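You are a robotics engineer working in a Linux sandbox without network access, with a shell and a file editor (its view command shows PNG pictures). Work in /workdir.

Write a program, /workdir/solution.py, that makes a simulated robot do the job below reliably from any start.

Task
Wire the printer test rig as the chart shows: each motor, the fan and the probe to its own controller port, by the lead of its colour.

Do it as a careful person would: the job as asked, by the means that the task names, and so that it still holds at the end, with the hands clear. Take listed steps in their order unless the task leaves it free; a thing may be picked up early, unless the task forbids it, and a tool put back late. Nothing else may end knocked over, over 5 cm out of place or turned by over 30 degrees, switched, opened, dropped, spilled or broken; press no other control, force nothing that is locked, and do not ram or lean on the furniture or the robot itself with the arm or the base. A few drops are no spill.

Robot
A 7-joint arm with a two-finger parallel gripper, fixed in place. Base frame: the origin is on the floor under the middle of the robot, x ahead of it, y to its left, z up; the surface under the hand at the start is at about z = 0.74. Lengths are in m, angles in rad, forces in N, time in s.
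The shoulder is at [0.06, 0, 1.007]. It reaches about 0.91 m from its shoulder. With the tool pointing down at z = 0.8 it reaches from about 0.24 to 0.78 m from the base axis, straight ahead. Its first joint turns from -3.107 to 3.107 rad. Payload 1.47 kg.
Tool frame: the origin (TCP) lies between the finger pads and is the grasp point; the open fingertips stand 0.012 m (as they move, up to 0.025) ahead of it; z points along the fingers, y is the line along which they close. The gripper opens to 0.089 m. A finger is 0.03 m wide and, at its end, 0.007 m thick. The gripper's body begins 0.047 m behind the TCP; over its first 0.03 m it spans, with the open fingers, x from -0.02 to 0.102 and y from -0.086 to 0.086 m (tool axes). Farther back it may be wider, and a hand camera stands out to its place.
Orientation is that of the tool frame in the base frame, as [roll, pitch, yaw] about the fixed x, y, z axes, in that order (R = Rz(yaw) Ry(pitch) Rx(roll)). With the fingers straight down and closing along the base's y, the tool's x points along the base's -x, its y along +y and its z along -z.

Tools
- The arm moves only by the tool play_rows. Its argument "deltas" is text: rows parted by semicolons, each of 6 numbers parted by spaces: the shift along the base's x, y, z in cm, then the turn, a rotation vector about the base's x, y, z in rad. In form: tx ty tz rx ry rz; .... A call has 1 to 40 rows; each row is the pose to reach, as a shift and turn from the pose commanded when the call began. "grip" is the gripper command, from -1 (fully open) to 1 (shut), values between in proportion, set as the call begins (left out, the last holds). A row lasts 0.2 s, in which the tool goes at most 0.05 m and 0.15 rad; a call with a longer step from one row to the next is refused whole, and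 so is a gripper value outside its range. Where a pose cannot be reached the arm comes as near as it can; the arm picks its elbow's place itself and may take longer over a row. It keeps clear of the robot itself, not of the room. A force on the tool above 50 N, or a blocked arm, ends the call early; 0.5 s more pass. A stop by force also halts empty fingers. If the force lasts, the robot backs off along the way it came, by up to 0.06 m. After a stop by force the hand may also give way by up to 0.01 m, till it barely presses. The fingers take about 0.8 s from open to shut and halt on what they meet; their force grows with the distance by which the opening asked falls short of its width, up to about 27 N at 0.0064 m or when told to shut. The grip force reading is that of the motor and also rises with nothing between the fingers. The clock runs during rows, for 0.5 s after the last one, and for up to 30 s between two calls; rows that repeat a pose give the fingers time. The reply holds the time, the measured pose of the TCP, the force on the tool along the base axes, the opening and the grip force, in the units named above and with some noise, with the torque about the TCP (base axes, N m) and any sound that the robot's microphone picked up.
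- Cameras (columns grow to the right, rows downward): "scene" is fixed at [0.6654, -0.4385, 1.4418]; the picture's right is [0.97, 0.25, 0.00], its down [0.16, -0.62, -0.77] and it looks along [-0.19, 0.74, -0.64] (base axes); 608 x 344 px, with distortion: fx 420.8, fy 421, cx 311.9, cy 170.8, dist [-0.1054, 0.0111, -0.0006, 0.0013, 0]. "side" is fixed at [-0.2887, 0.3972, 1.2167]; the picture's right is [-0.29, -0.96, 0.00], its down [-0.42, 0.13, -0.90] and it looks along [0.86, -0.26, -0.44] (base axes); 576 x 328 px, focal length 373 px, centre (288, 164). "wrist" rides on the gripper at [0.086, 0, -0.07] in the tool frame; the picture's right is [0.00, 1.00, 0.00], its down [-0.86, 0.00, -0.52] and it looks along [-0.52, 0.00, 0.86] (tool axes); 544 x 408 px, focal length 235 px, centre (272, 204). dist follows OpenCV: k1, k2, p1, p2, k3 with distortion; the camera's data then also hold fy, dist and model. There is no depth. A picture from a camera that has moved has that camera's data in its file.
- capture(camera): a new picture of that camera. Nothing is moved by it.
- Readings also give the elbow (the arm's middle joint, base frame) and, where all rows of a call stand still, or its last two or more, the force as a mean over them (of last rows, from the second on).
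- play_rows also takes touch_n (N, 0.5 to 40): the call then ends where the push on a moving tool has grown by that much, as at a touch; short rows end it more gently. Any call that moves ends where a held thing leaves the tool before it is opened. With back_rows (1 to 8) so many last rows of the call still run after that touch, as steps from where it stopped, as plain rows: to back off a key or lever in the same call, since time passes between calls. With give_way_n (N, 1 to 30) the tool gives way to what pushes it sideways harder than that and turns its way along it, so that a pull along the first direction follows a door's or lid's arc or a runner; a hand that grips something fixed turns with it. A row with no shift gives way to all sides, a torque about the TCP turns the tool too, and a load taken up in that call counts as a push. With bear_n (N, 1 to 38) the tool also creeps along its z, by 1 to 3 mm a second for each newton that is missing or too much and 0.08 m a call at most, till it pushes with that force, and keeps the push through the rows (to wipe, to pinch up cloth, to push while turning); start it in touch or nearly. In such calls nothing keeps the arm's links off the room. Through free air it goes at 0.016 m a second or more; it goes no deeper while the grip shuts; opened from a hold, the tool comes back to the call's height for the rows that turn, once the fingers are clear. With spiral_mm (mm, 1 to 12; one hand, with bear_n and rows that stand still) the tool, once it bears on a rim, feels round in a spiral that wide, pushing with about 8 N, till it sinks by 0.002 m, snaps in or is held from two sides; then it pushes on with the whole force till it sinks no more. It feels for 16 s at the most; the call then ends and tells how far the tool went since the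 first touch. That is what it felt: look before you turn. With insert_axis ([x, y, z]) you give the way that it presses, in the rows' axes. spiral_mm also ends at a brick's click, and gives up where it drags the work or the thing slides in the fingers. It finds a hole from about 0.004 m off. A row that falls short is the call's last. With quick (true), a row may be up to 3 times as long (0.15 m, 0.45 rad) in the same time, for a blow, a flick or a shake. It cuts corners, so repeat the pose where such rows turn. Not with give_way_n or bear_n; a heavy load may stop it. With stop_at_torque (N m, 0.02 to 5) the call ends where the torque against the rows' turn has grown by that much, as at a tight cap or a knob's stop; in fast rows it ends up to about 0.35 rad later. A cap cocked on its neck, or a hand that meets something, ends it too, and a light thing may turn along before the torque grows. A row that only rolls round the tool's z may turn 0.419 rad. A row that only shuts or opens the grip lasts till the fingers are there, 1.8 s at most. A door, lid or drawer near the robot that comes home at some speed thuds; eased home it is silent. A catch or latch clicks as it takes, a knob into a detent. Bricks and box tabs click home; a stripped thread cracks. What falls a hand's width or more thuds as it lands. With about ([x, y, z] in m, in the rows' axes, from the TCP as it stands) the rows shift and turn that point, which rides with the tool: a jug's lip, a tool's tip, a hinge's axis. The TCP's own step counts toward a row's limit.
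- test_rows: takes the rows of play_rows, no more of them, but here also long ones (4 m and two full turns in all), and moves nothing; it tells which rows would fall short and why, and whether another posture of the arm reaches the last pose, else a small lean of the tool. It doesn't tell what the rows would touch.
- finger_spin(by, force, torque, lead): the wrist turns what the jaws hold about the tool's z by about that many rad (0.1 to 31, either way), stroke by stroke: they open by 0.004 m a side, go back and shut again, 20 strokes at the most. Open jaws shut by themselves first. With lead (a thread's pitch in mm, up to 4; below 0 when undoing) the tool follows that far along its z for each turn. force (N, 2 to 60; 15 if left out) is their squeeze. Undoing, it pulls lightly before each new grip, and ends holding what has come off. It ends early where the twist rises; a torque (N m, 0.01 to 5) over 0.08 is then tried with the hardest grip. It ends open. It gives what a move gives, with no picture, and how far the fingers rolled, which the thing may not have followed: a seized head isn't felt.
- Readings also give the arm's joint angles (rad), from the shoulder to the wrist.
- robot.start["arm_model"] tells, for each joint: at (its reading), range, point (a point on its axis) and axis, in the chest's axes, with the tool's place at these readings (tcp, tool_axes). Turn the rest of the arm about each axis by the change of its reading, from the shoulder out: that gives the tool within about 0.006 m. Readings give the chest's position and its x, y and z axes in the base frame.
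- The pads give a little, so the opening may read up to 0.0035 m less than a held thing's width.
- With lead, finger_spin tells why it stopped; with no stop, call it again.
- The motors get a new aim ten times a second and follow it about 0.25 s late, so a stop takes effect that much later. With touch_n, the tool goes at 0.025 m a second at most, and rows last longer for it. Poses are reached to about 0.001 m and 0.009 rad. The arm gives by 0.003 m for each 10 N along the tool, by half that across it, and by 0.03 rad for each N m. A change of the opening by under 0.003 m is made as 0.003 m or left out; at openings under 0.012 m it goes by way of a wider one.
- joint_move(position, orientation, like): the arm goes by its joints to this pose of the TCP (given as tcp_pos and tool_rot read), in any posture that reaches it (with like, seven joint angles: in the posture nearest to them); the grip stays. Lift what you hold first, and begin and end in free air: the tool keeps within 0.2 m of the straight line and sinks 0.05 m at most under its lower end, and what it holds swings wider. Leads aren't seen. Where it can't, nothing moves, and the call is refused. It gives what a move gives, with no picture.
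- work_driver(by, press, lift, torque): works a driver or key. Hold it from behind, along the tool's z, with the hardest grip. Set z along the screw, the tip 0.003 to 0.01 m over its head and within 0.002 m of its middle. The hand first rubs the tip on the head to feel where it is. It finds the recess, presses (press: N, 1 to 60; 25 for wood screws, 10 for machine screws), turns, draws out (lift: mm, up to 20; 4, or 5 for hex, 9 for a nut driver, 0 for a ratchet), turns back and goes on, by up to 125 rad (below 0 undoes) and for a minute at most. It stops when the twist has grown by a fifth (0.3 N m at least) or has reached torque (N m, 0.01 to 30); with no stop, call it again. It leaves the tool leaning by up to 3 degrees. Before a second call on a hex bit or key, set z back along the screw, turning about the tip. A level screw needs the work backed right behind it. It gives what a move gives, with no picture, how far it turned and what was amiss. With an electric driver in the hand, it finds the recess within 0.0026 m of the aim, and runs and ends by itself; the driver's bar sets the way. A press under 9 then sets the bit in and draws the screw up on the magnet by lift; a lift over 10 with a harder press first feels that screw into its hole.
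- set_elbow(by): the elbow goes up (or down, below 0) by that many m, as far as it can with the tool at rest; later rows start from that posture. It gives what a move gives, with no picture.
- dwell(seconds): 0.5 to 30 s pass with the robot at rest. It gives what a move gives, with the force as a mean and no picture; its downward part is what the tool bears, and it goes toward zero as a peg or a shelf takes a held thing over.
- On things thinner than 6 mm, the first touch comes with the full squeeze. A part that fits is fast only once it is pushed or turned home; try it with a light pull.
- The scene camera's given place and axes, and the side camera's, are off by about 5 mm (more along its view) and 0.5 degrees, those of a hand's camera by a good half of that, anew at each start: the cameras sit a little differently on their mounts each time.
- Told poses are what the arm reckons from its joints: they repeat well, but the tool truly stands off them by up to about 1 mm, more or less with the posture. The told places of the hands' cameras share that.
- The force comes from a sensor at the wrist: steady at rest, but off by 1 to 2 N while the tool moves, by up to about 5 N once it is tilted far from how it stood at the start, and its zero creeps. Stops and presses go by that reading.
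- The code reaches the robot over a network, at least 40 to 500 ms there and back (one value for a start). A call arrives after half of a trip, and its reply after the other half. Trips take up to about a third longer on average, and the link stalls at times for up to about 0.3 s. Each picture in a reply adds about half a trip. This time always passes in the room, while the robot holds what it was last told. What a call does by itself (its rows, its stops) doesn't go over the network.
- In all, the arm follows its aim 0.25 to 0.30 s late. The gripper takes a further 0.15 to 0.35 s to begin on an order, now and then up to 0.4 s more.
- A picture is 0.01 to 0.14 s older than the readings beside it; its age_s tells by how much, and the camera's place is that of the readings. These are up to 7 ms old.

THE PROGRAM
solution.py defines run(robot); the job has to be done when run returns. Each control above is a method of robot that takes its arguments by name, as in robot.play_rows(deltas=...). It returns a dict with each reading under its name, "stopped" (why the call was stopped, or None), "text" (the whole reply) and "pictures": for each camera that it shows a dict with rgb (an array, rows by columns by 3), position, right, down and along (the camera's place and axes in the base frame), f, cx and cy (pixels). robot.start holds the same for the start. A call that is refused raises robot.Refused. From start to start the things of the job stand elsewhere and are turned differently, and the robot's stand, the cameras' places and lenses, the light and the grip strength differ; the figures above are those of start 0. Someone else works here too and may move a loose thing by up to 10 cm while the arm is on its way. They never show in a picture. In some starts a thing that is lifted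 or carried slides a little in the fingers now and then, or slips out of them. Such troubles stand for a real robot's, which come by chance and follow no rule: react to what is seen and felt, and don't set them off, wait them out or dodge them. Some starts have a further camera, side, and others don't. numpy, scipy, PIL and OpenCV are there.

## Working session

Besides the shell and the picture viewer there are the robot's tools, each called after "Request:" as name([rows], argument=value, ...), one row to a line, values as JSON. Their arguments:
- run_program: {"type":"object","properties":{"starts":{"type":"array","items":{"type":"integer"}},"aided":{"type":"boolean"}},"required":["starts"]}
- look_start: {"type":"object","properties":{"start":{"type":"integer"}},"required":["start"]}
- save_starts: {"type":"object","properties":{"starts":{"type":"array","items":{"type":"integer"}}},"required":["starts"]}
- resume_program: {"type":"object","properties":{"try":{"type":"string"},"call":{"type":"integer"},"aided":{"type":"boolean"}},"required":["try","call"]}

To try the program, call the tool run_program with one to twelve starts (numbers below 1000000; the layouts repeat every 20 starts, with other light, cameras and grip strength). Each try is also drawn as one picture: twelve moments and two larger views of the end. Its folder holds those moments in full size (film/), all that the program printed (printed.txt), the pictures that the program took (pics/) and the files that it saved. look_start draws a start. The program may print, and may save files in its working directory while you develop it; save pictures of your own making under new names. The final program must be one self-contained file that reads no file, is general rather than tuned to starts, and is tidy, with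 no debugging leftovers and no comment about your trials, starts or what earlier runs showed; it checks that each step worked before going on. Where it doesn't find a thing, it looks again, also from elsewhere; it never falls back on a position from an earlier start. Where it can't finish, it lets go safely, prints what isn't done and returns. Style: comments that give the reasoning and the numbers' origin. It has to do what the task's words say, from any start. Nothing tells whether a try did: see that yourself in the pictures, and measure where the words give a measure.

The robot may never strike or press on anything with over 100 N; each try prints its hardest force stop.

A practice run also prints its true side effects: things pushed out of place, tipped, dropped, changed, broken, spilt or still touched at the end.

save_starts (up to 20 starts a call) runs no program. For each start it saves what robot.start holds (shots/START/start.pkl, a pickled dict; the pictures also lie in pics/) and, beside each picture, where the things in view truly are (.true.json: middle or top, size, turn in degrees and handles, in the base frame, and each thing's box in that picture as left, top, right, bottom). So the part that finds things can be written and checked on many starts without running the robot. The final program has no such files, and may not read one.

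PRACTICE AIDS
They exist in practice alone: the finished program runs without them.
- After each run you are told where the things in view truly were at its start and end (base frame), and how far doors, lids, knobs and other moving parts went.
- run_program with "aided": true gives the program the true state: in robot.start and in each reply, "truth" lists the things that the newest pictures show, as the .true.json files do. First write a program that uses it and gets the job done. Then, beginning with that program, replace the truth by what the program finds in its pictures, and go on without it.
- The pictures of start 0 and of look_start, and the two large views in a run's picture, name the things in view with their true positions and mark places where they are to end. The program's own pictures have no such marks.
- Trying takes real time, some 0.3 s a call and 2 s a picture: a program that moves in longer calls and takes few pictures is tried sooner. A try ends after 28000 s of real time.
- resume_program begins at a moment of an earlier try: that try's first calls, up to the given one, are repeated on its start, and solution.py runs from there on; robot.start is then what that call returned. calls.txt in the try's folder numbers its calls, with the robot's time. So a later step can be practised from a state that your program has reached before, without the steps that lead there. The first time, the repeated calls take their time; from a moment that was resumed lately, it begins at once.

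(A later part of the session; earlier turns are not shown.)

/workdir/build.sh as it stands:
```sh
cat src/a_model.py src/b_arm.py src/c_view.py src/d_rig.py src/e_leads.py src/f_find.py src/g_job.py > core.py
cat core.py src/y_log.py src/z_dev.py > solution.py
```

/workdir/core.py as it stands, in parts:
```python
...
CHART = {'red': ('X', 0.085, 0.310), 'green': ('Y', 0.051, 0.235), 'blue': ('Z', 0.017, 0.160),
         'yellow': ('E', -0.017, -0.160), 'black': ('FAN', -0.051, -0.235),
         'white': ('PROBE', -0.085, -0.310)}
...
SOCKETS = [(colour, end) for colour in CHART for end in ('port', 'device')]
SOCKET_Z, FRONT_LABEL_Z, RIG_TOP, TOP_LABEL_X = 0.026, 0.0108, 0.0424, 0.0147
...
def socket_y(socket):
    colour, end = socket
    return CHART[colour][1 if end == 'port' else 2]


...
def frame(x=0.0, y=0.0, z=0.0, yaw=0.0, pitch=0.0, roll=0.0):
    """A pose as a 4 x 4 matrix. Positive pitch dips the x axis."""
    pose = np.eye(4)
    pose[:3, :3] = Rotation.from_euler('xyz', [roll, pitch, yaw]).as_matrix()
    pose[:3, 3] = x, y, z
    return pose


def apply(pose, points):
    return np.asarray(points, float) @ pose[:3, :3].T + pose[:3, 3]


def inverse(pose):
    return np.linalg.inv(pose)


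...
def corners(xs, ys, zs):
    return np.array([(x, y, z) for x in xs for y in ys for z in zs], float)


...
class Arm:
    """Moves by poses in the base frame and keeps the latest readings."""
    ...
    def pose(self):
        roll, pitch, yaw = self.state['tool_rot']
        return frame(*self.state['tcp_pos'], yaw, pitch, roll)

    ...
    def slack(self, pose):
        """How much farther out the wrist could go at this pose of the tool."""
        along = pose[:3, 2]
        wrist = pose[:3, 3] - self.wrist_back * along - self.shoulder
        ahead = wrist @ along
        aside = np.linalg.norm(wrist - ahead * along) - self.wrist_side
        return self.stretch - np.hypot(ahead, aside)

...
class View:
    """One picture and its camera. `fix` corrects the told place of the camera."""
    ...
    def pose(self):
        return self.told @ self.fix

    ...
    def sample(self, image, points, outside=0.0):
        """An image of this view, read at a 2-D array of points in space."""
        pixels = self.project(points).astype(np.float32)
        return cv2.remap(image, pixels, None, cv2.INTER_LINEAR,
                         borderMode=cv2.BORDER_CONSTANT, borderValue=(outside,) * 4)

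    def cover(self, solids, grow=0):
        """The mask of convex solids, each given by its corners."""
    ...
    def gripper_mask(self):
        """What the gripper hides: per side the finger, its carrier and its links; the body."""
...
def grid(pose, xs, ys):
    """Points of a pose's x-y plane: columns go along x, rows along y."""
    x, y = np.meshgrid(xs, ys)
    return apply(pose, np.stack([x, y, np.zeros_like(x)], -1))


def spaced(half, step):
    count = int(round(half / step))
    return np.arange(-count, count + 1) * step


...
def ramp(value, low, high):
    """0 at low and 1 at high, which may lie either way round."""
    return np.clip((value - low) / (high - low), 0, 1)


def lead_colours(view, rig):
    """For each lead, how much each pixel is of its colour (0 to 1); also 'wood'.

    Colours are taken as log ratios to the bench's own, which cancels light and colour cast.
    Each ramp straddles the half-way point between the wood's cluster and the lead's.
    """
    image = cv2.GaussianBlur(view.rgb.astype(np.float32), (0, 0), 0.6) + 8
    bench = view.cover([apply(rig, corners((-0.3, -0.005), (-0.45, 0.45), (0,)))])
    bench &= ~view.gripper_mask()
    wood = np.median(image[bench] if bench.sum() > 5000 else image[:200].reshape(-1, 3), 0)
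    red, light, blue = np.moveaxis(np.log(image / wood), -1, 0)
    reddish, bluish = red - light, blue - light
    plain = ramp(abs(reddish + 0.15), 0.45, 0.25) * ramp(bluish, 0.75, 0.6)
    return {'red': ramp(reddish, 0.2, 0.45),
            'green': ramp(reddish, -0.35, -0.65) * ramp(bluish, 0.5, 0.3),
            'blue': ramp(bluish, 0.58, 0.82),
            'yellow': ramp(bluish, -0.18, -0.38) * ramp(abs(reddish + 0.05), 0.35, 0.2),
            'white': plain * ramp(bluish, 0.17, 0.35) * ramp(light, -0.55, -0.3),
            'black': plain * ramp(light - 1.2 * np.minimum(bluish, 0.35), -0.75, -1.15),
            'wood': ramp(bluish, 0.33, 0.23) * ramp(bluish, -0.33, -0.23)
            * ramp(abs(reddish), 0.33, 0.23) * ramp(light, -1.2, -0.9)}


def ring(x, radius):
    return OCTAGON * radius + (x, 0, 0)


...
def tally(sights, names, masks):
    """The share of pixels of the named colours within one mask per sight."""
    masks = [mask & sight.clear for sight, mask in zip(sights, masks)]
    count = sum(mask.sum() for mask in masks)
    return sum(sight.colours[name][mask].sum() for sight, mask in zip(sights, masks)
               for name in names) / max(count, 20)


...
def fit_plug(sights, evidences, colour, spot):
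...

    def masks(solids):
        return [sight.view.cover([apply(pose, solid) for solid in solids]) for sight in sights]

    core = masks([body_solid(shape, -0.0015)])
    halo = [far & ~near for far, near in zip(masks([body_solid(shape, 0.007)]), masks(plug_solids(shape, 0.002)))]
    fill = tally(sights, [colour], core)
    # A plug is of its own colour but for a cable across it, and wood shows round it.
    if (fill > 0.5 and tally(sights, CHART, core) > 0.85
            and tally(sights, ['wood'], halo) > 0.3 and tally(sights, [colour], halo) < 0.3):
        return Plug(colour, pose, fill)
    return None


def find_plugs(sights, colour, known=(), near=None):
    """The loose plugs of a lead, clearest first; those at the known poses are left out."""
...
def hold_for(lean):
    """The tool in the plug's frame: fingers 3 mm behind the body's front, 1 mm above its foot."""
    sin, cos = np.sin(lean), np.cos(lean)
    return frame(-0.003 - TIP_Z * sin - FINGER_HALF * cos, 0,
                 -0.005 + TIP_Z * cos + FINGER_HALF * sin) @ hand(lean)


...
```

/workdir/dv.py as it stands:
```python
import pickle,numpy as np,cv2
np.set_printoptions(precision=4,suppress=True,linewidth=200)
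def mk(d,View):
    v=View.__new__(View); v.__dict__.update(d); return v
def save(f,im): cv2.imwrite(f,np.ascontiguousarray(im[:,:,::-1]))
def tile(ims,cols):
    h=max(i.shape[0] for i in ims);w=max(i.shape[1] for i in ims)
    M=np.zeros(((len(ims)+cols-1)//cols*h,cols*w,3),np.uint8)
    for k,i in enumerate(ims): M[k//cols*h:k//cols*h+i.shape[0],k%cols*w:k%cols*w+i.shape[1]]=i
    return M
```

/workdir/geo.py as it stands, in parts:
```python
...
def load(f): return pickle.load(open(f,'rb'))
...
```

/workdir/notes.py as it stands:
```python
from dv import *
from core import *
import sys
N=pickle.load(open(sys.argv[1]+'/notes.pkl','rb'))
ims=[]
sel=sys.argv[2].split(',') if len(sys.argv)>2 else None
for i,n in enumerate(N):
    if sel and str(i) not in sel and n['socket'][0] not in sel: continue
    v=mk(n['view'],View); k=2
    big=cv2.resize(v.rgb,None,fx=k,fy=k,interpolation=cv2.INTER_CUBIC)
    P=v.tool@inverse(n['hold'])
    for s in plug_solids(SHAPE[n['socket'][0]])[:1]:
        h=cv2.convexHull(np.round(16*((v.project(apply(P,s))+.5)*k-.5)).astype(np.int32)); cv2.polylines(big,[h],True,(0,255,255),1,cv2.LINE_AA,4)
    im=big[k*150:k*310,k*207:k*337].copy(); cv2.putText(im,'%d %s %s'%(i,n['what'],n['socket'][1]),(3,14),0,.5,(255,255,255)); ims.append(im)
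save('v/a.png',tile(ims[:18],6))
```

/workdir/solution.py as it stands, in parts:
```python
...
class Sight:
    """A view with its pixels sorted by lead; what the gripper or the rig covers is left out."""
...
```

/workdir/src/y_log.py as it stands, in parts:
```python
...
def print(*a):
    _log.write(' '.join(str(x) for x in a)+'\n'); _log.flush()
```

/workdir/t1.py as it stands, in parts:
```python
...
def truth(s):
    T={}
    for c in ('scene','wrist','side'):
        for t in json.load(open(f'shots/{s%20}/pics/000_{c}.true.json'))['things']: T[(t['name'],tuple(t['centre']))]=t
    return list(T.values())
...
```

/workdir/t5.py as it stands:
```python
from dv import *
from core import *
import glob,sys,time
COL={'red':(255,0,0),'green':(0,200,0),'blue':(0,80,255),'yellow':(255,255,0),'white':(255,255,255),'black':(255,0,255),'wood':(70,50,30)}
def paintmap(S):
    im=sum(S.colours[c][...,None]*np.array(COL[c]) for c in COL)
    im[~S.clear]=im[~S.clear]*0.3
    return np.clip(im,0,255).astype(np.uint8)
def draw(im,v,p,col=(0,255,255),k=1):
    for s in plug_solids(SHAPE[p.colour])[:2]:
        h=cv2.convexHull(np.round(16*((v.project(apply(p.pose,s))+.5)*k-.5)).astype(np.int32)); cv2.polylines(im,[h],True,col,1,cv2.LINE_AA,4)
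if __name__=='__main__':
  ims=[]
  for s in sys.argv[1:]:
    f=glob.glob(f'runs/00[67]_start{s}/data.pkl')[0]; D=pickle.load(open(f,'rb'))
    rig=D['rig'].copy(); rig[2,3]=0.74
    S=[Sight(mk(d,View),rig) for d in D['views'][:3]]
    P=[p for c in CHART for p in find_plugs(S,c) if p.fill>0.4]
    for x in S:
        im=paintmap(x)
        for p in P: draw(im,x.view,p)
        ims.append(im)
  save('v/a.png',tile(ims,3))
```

View /workdir/v/a.png

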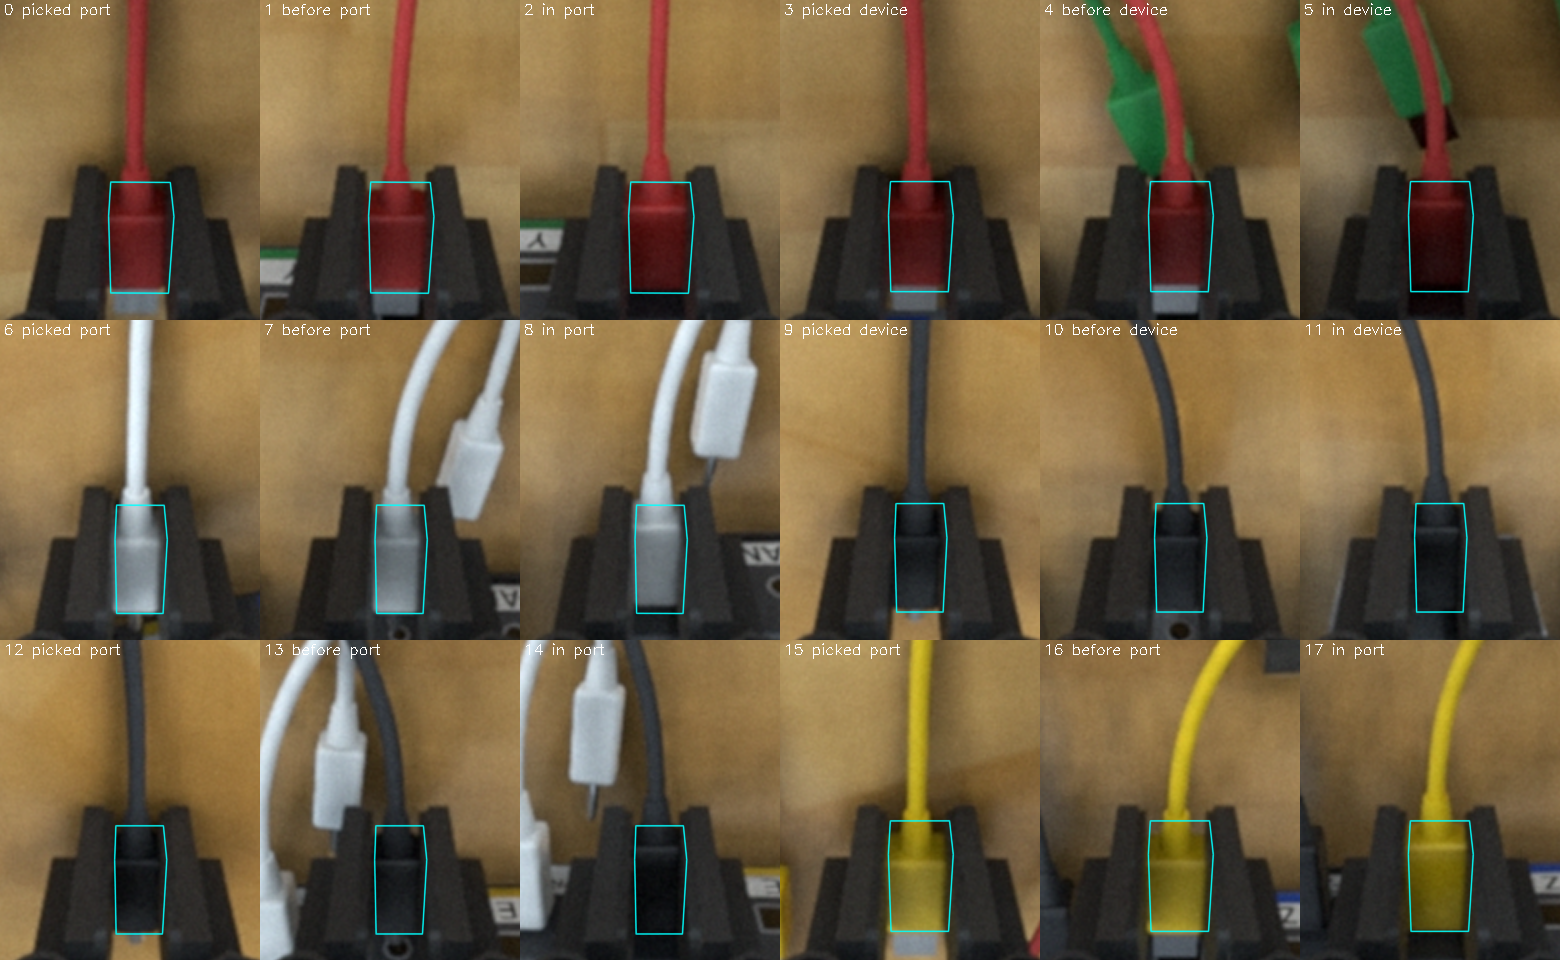

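```bash
cd /workdir; cat > mos.py <<'EOF'
# mos.py rundir [first] [count] : one top view per survey
from dv import *
from core import *
import sys,glob,json,re
def pic(f):
    d=json.load(open(f[:-4]+'.json')); d['rgb']=cv2.imread(f)[:,:,::-1]; return d
def rig_of(run):
    l=[x for x in open(run+'/log.txt') if x.startswith('rig')][0]
    return frame(*map(float,re.findall(r'-?\d+\.?\d*(?:e-?\d+)?',l)))
def mosaic(vs,rig,step=0.0015):
    pts=grid(rig@frame(-0.135,0,0.008,yaw=-np.pi/2,roll=np.pi),spaced(0.39,step),spaced(0.165,step))
    best=np.full(pts.shape[:2],1e9); im=np.zeros(pts.shape,np.uint8)
    for v in vs:
        d=np.linalg.norm(pts-v.pose[:3,3],axis=-1)+v.sample(v.gripper_mask().astype(np.float32),pts,5.0)
        m=d<best; im[m]=v.sample(v.rgb,pts)[m]; best=np.minimum(best,d)
    return im
def surveys(run):
    rig=rig_of(run); S=[];cur=[]
    mount=frame(0.086,0,-0.07); mount[:3,:3]=np.array([[0,1,0],[-0.857,0,-0.515],[-0.515,0,0.857]]).T
    for f in sorted(glob.glob(run+'/pics/*_wrist.png'),key=lambda f:int(f.split('/')[-1].split('_')[0])):
        v=View(pic(f),None,mount,0.089); t=inverse(rig)@v.tool
        if abs(t[2,3]-0.18)<0.006:
            y=round(t[1,3]*10)
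            if any(y==q for q,_,_ in cur): S.append(cur);cur=[]
            cur.append((y,v,f.split('/')[-1].split('_')[0]))
        elif cur: S.append(cur);cur=[]
    if cur:S.append(cur)
    return rig,S
if __name__=='__main__':
    run=sys.argv[1]; rig,S=surveys(run)
    sel=[int(x) for x in sys.argv[2].split(',')] if len(sys.argv)>2 else range(min(12,len(S)))
    ims=[]
    for i in sel:
        im=mosaic([v for _,v,_ in S[i]],rig); cv2.putText(im,'%d call %s'%(i,S[i][0][2]),(3,212),0,.5,(0,0,0)); ims.append(im)
    print(len(S)); save('v/a.png',tile(ims,3))
EOF
python3 mos.py runs/008_start16 0,1,2,3,4,6,7,8,10,11,14,20; cp v/a.png v/b.png; python3 mos.py runs/008_start4 0,1,2,3,4,5,6,8,10,11,16,20
```

```text
21
21
```

View /workdir/v/a.png

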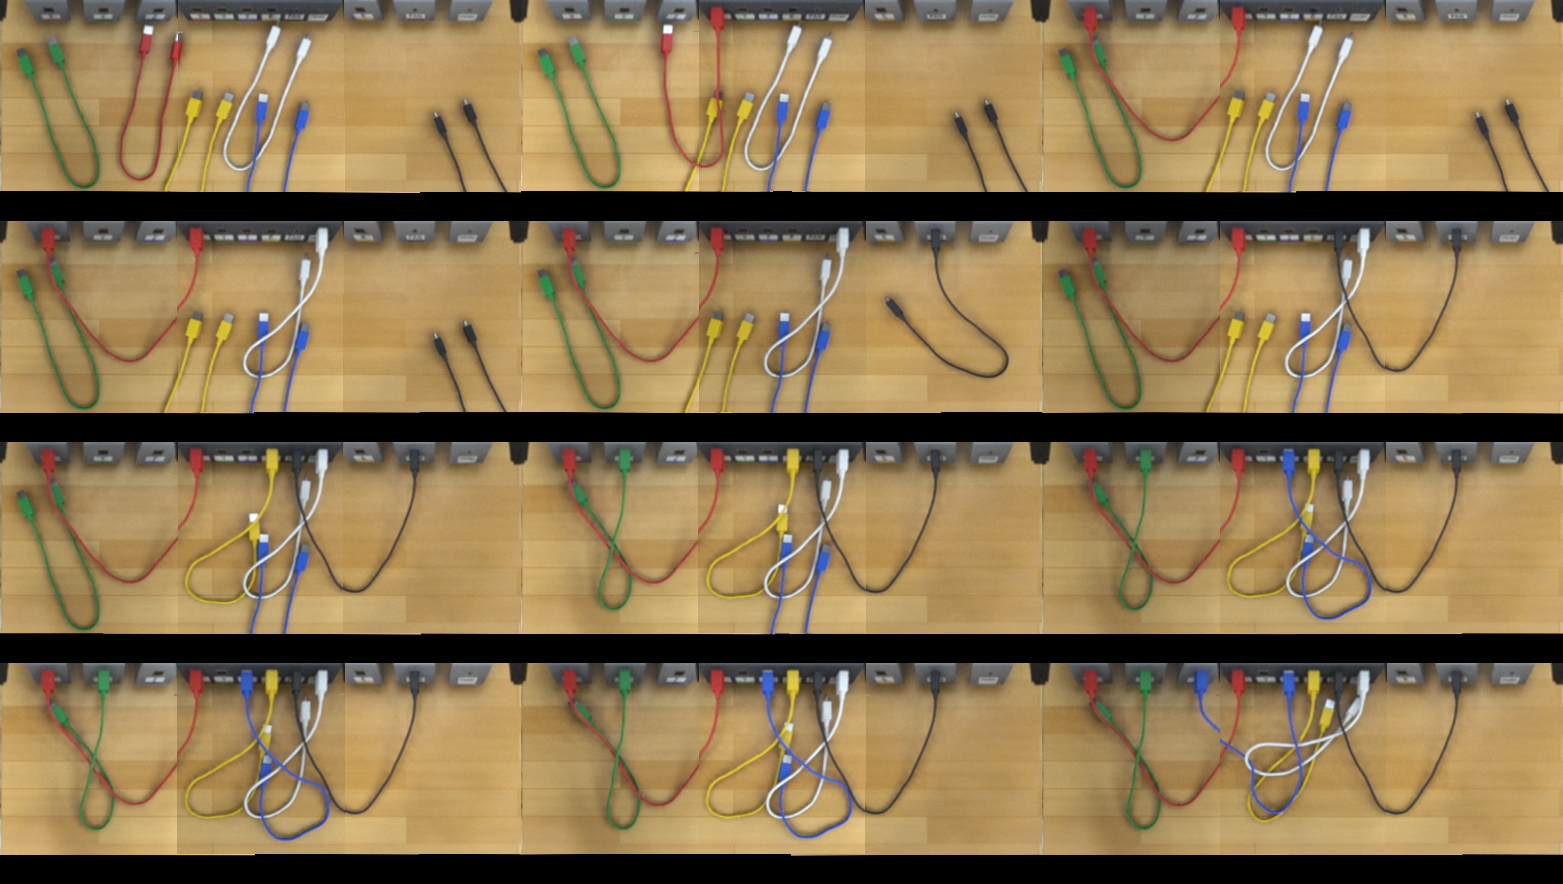

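View /workdir/v/b.png

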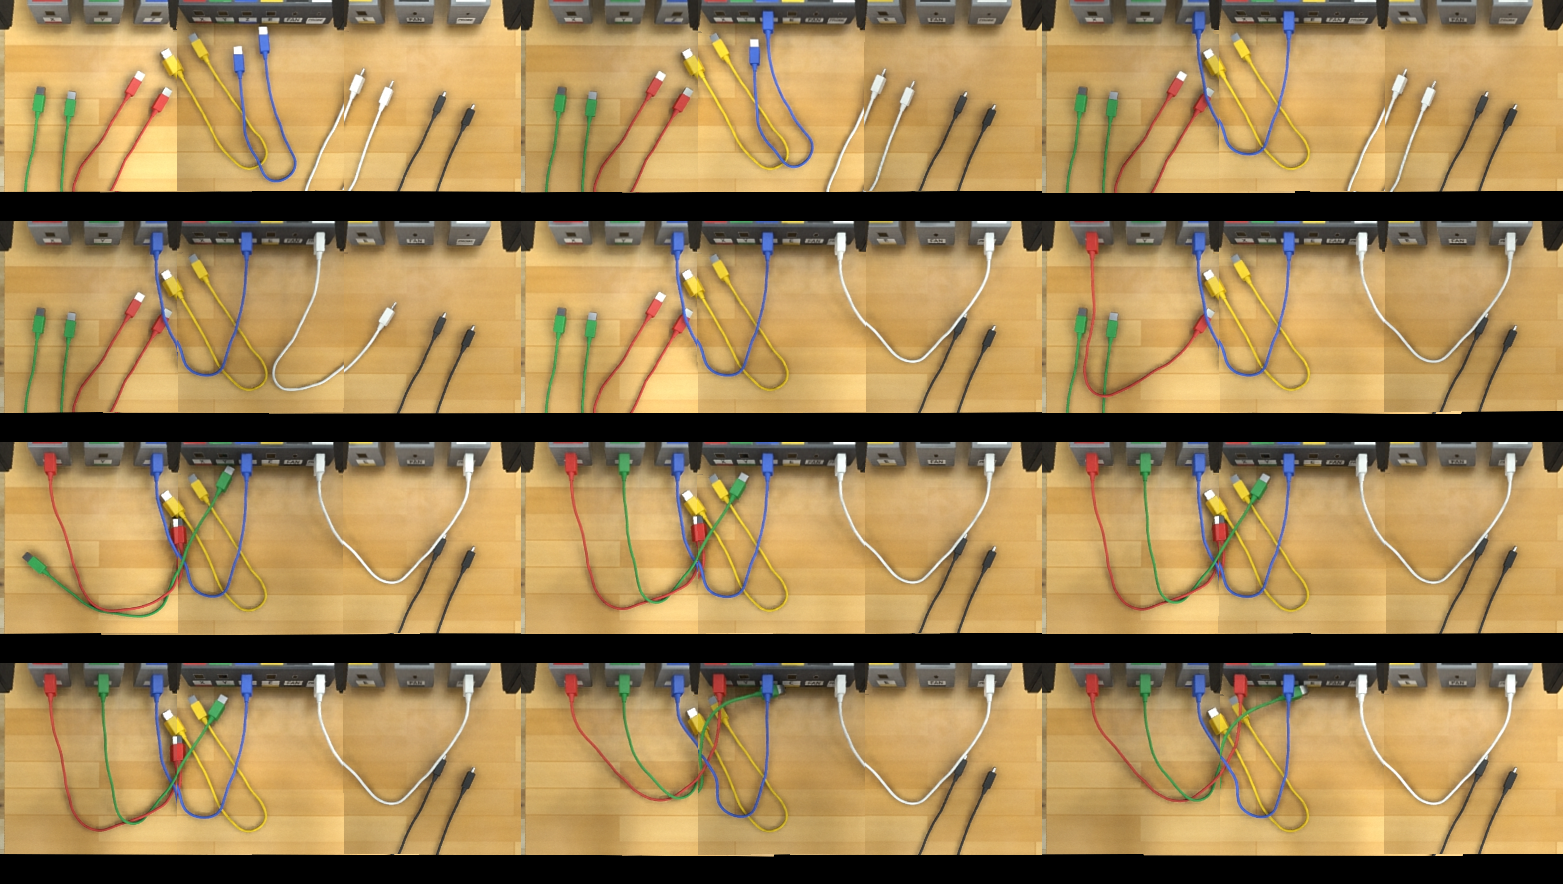

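```bash
cd /workdir; ls -l --time-style=full-iso runs/008_start*/{log.txt,notes.pkl,film.png,solution.py} | awk '{print $7,$9}'; ls runs/008_start16/pics | wc -l; sed -n '60,75p' runs/008_start4/calls.txt | cut -c1-150; grep -n -A4 "green', 'port') 0.89" runs/008_start16/log.txt | cut -c1-330; grep -A4 "red', 'device') 0.78" runs/008_start16/log.txt | cut -c1-230; python3 notes.py runs/008_start16 green,red; cp v/a.png v/b.png
cat > t7.py <<'EOF'
from mos import *
from t5 import paintmap
run='runs/008_start16'; rig=rig_of(run)
mount=frame(0.086,0,-0.07); mount[:3,:3]=np.array([[0,1,0],[-0.857,0,-0.515],[-0.515,0,0.857]]).T
ims=[]
for f in sorted(glob.glob(run+'/pics/*_wrist.png')):
    v=View(pic(f),None,mount,0.05); t=inverse(rig)@v.tool
    if abs(t[2,3]-0.081)<0.004 and t[1,3]<-0.26 and len(ims)<2:
        S=Sight(v,rig); ims+=[v.rgb,paintmap(S)]
B=cv2.imread('v/b.png')[:640,:,::-1]
save('v/a.png',tile([B,tile(ims,2)],1)[:640+408])
EOF
python3 t7.py
```

```text
00:00:00.000000000 runs/008_start16/film.png
02:10:10.441562923 runs/008_start16/log.txt
02:09:32.979607191 runs/008_start16/notes.pkl
01:53:51.533037614 runs/008_start16/solution.py
00:00:00.000000000 runs/008_start4/film.png
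02:10:10.442412794 runs/008_start4/log.txt
02:09:02.787605917 runs/008_start4/notes.pkl
01:53:52.163389645 runs/008_start4/solution.py
238
60 74.0 s test_rows
61 75.9 s play_rows
62 76.1 s capture
63 76.5 s test_rows
64 78.8 s play_rows
65 79.0 s capture
66 79.4 s test_rows
67 81.9 s play_rows
68 82.1 s capture
69 84.8 s test_rows
70 88.0 s play_rows
71 88.2 s capture
72 88.7 s test_rows
73 89.8 s play_rows
74 91.2 s play_rows
75 93.5 s play_rows
34:MOVE ('green', 'port') 0.89 [-0.118  0.282  0.006] -8.0
35-descent None 0.0005371412803272246
36-grip 0.0152 [-0.1  0.1 -0.4]
37-touch True [-10.3   0.8  -0.5] [-0.8 -1.1 -0.3]
38-spiral [-7.9 -0.3 -3.1] [ -7.9 -10.3   9.4] {'stopped': None, 'mean force': [-6.7, -4.96, -0.45], "joints allow a turn about the tool's z of": [6.283, -0.349], 'the tool went since the first touch': [0.0002, -0.0004, -0.0002]}
MOVE ('red', 'device') 0.78 [-0.088  0.181  0.006] -31.0
descent None -0.00018162178677583185
grip 0.0148 [-0.4 -0.3 -0.2]
touch True [-9.1 -0.1 -0.7] [-0.1  0.3  0.5]
spiral [ 1.9 -0.2 -0.1] [-8.9 -9.2  2.1] {'stopped': None, 'mean force': [-7.59, -8.28, 2.14], 'out of reach, approached as far as the arm can': 'row 3 (row 3: the arm is stretched; short by 0.0 m and 0.0 rad)', "joints allow a tu
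```

View /workdir/v/a.png

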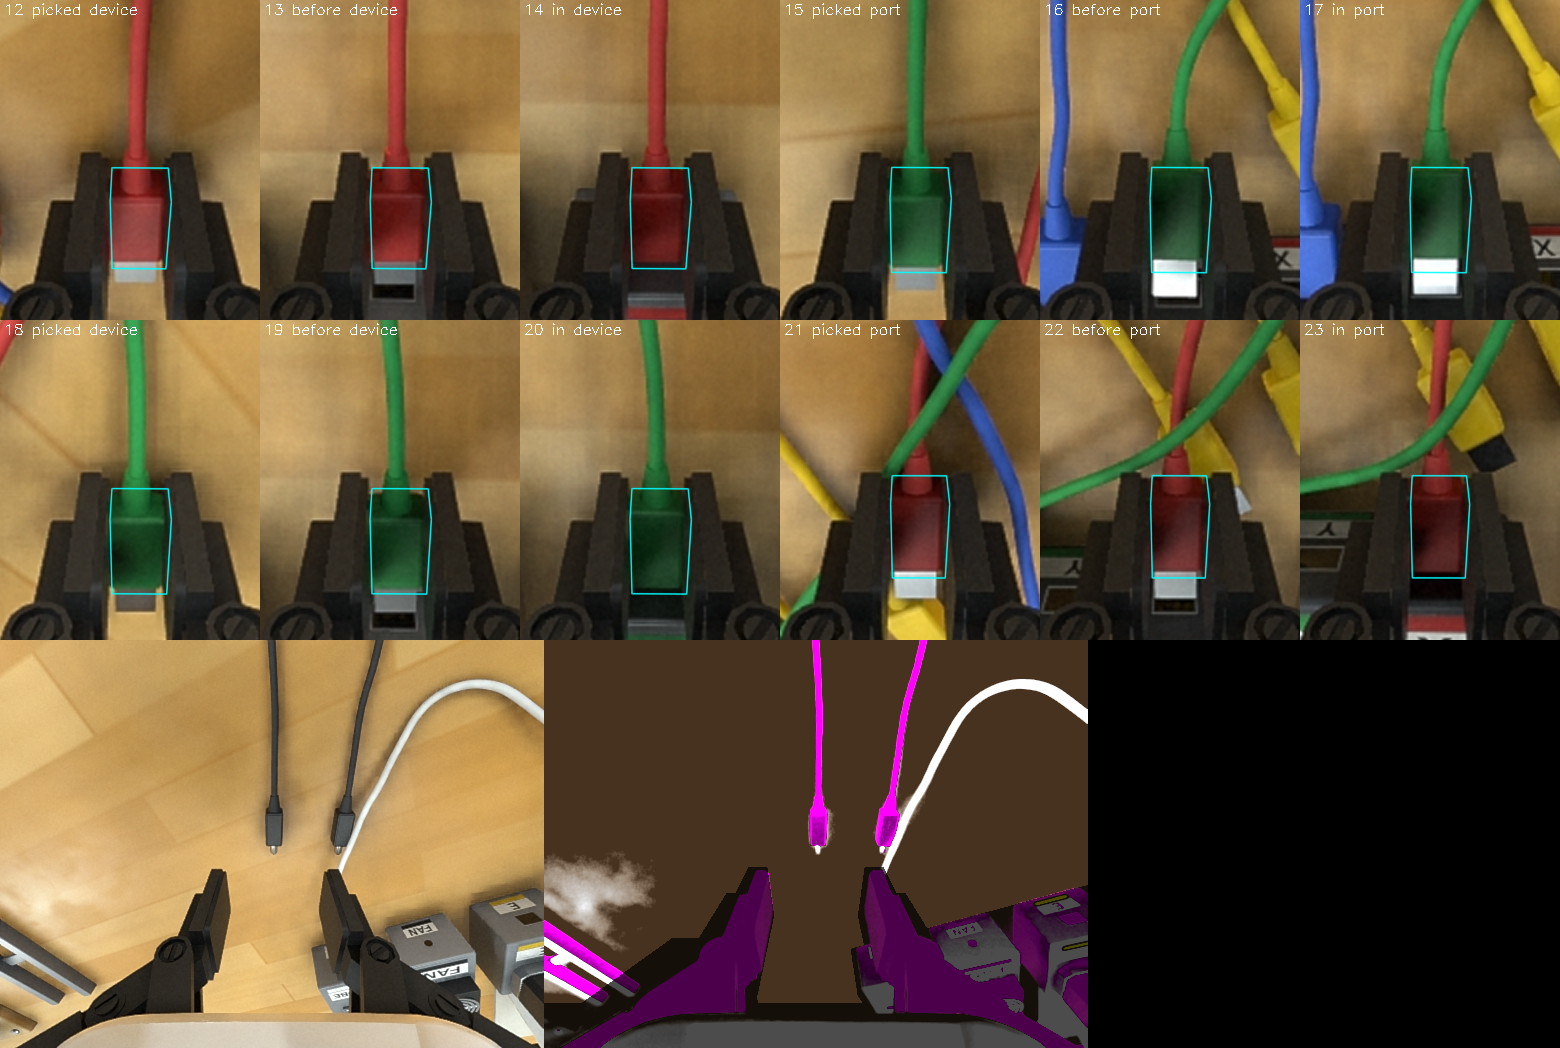

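```bash
cd /workdir; python3 - <<'EOF'
s=open('src/e_leads.py').read()
a=s.index("    return {'red'"); b=s.index("def ring(")
s=s[:a]+'''    grey = plain * ramp(bluish, 0.17, 0.35)
    blue = ramp(bluish, 0.58, 0.82)
    return {'red': ramp(reddish, 0.2, 0.45),
            'green': ramp(reddish, -0.35, -0.65) * ramp(bluish, 0.5, 0.3),
            'blue': blue,
            'yellow': ramp(bluish, -0.18, -0.38) * ramp(abs(reddish + 0.05), 0.35, 0.2),
            # Where blue blends into wood, the pixels look white.
            'white': grey * ramp(light, -0.4, -0.2) * (1 - cv2.dilate(blue, np.ones((5, 5), np.uint8))),
            'black': np.maximum(grey * ramp(light, -0.25, -0.45), plain * ramp(light, -0.8, -1.15)),
            'wood': ramp(bluish, 0.33, 0.23) * ramp(bluish, -0.33, -0.23)
            * ramp(abs(reddish), 0.33, 0.23) * ramp(light, -1.2, -0.9)}


'''+s[b:]
open('src/e_leads.py','w').write(s)
s=open('src/f_find.py').read()
s=s.replace("tally(sights, CHART, core) > 0.85","tally(sights, ['wood'], core) < 0.15")
open('src/f_find.py','w').write(s)
EOF
sh build.sh; cat > t8.py <<'EOF'
from t1 import *
R=pickle.load(open('rigs.pkl','rb'))
class Rb: pass
for s in range(20):
    r=Rb(); r.start=pickle.load(open(f'shots/{s}/start.pkl','rb')); arm=Arm(r)
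    x,y,yaw=R[s]; rig=frame(x,y,0.74,yaw); out=[];xs=[];ax=[]
    for t in truth(s):
        if 'plug' in t['name']:
            c=t['name'].split()[0]; P=frame(*t['centre'],np.radians(t['yaw']+90))@frame(0.007)
            xs.append(apply(inverse(rig),apply(P,(-0.013,0,0)))[0])
            best=max(arm.slack(P@hold_for(l)) for l in np.arange(0,0.53,0.04))
            need=[l for l in np.arange(0,0.53,0.04) if arm.slack(P@hold_for(l))>0.008]
            if not need or need[0]>0.1: out.append('%s %s %.3f'%(c,need[0] if need else None,best))
        if 'lead' in t['name']: ax.append(apply(inverse(rig),np.array(t['corners']))[:,[0,2]].min(0))
    so=[]
    for k in SOCKETS:
        P=rig@frame(0.005,socket_y(k),SOCKET_Z)
        need=[l for l in np.arange(0,0.6,0.04) if arm.slack(P@hold_for(l))>0.008]
        if not need or need[0]>0.25: so.append('%s %s'%(k[0],round(need[0],2) if need else None))
    print(s,'x %.3f..%.3f'%(min(xs),max(xs)),'loop',np.min(ax,0),'base',apply(inverse(rig),(0,0,0))[:2].round(2),out,so)
EOF
python3 t8.py
cat > t9.py <<'EOF'
from dv import *
from core import *
import glob
def over(S):
    o={}
    for s in S:
        zone=s.clear&s.view.cover([apply(s.rig,corners((-0.33,0),(-0.44,0.38),(0,)))])
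        M={c:cv2.morphologyEx(((s.colours[c]>0.5)&zone).astype(np.uint8),cv2.MORPH_OPEN,np.ones((2,2),np.uint8)) for c in CHART}
        for c in CHART:
            gap=np.zeros_like(M[c])
            for a in np.arange(12)*np.pi/12:
                k=np.zeros((21,21),np.uint8); d=np.round(10*np.array([np.cos(a),np.sin(a)])).astype(int); cv2.line(k,tuple(10-d),tuple(10+d),1)
                gap|=cv2.morphologyEx(M[c],cv2.MORPH_CLOSE,k)
            gap&=1-cv2.dilate(M[c],np.ones((3,3),np.uint8))
            for m in CHART:
                if m!=c: o[m,c]=o.get((m,c),0)+int((gap&M[m]).sum())
    return o
for f in sorted(glob.glob('runs/00[67]*/data.pkl')):
    s=int(f.split('start')[1].split('/')[0]); D=pickle.load(open(f,'rb'))
    S=[Sight(mk(d,View),D['rig']) for d in D['views'][:3]]
    print(s,', '.join('%s/%s %d'%(a,b,n) for (a,b),n in over(S).items() if n>3), [len(find_plugs(S,c)) for c in CHART])
EOF
python3 t9.py
```

```text
0 x -0.208..-0.030 loop [-0.3721  0.002 ] base [-0.67  0.18] [] []
1 x -0.152..-0.070 loop [-0.347  0.002] base [-0.62  0.19] [] []
2 x -0.238..-0.027 loop [-0.416 -0.001] base [-0.62  0.29] ['black None -0.032', 'black None -0.079'] ['white None']
3 x -0.160..-0.030 loop [-0.415 -0.004] base [-0.57  0.09] [] []
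4 x -0.165..-0.035 loop [-0.3435  0.002 ] base [-0.62  0.15] [] []
5 x -0.183..-0.044 loop [-0.368  0.002] base [-0.62  0.19] [] []
6 x -0.221..-0.041 loop [-0.38   0.001] base [-0.67  0.15] [] []
7 x -0.222..-0.025 loop [-0.418 -0.005] base [-0.62  0.24] [] ['white 0.36']
8 x -0.136..-0.036 loop [-0.327  0.002] base [-0.57  0.14] [] []
9 x -0.187..-0.029 loop [-0.363  0.002] base [-0.67 -0.21] [] ['red 0.44']
10 x -0.166..-0.019 loop [-0.3411  0.002 ] base [-0.67  0.2 ] [] ['white 0.32']
11 x -0.152..-0.025 loop [-0.342  0.001] base [-0.62  0.19] [] []
12 x -0.165..-0.042 loop [-0.342  0.002] base [-0.57  0.09] [] []
13 x -0.145..-0.031 loop [-0.336  0.002] base [-0.62  0.24] [] ['white 0.36']
14 x -0.146..-0.041 loop [-0.338  0.002] base [-0.62  0.24] [] ['white 0.4']
15 x -0.219..-0.027 loop [-0.4115 -0.006 ] base [-0.65  0.25] [] ['white 0.44']
16 x -0.145..-0.032 loop [-0.3253  0.002 ] base [-0.72  0.05] [] []
17 x -0.164..-0.023 loop [-0.358  0.002] base [-0.62  0.29] ['black 0.44 0.011'] ['white None']
18 x -0.216..-0.053 loop [-0.4087 -0.003 ] base [-0.67  0.18] [] []
19 x -0.135..-0.010 loop [-0.3168  0.002 ] base [-0.65  0.21] [] []
12 yellow/blue 25, black/blue 10, blue/yellow 21, white/yellow 109, blue/white 137, yellow/white 118 [2, 2, 2, 2, 2, 2]
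2 green/red 35, red/green 16, white/blue 31, white/yellow 19, blue/black 34, white/black 22, blue/white 32, black/white 11 [2, 2, 2, 2, 2, 2]
4 black/blue 37, white/blue 161, green/black 4, blue/black 395, white/black 158, blue/white 132, yellow/white 51 [2, 2, 2, 2, 2, 2]
5 yellow/red 38, black/green 8, black/blue 6, red/yellow 8, white/yellow 10, green/black 22, white/black 6, black/white 39 [2, 2, 2, 2, 2, 2]
9 yellow/red 60, black/blue 63, white/blue 55, red/yellow 71, blue/black 273, white/black 161, blue/white 14, black/white 194 [2, 2, 2, 2, 2, 3]
0 black/blue 47, green/black 28, blue/black 334, white/black 13, black/white 61 [2, 2, 2, 2, 2, 2]
14 black/blue 11, white/blue 9, blue/yellow 51, black/yellow 7, white/yellow 60, blue/black 233, white/black 47, blue/white 9, black/white 70 [2, 2, 2, 2, 2, 2]
16 yellow/blue 105, black/blue 8, blue/yellow 175, green/black 10, blue/black 103 [2, 2, 2, 2, 2, 2]
27 black/green 4, black/blue 4, white/blue 29, red/yellow 169, blue/black 144, blue/white 10, black/white 4 [2, 2, 2, 2, 2, 2]
```

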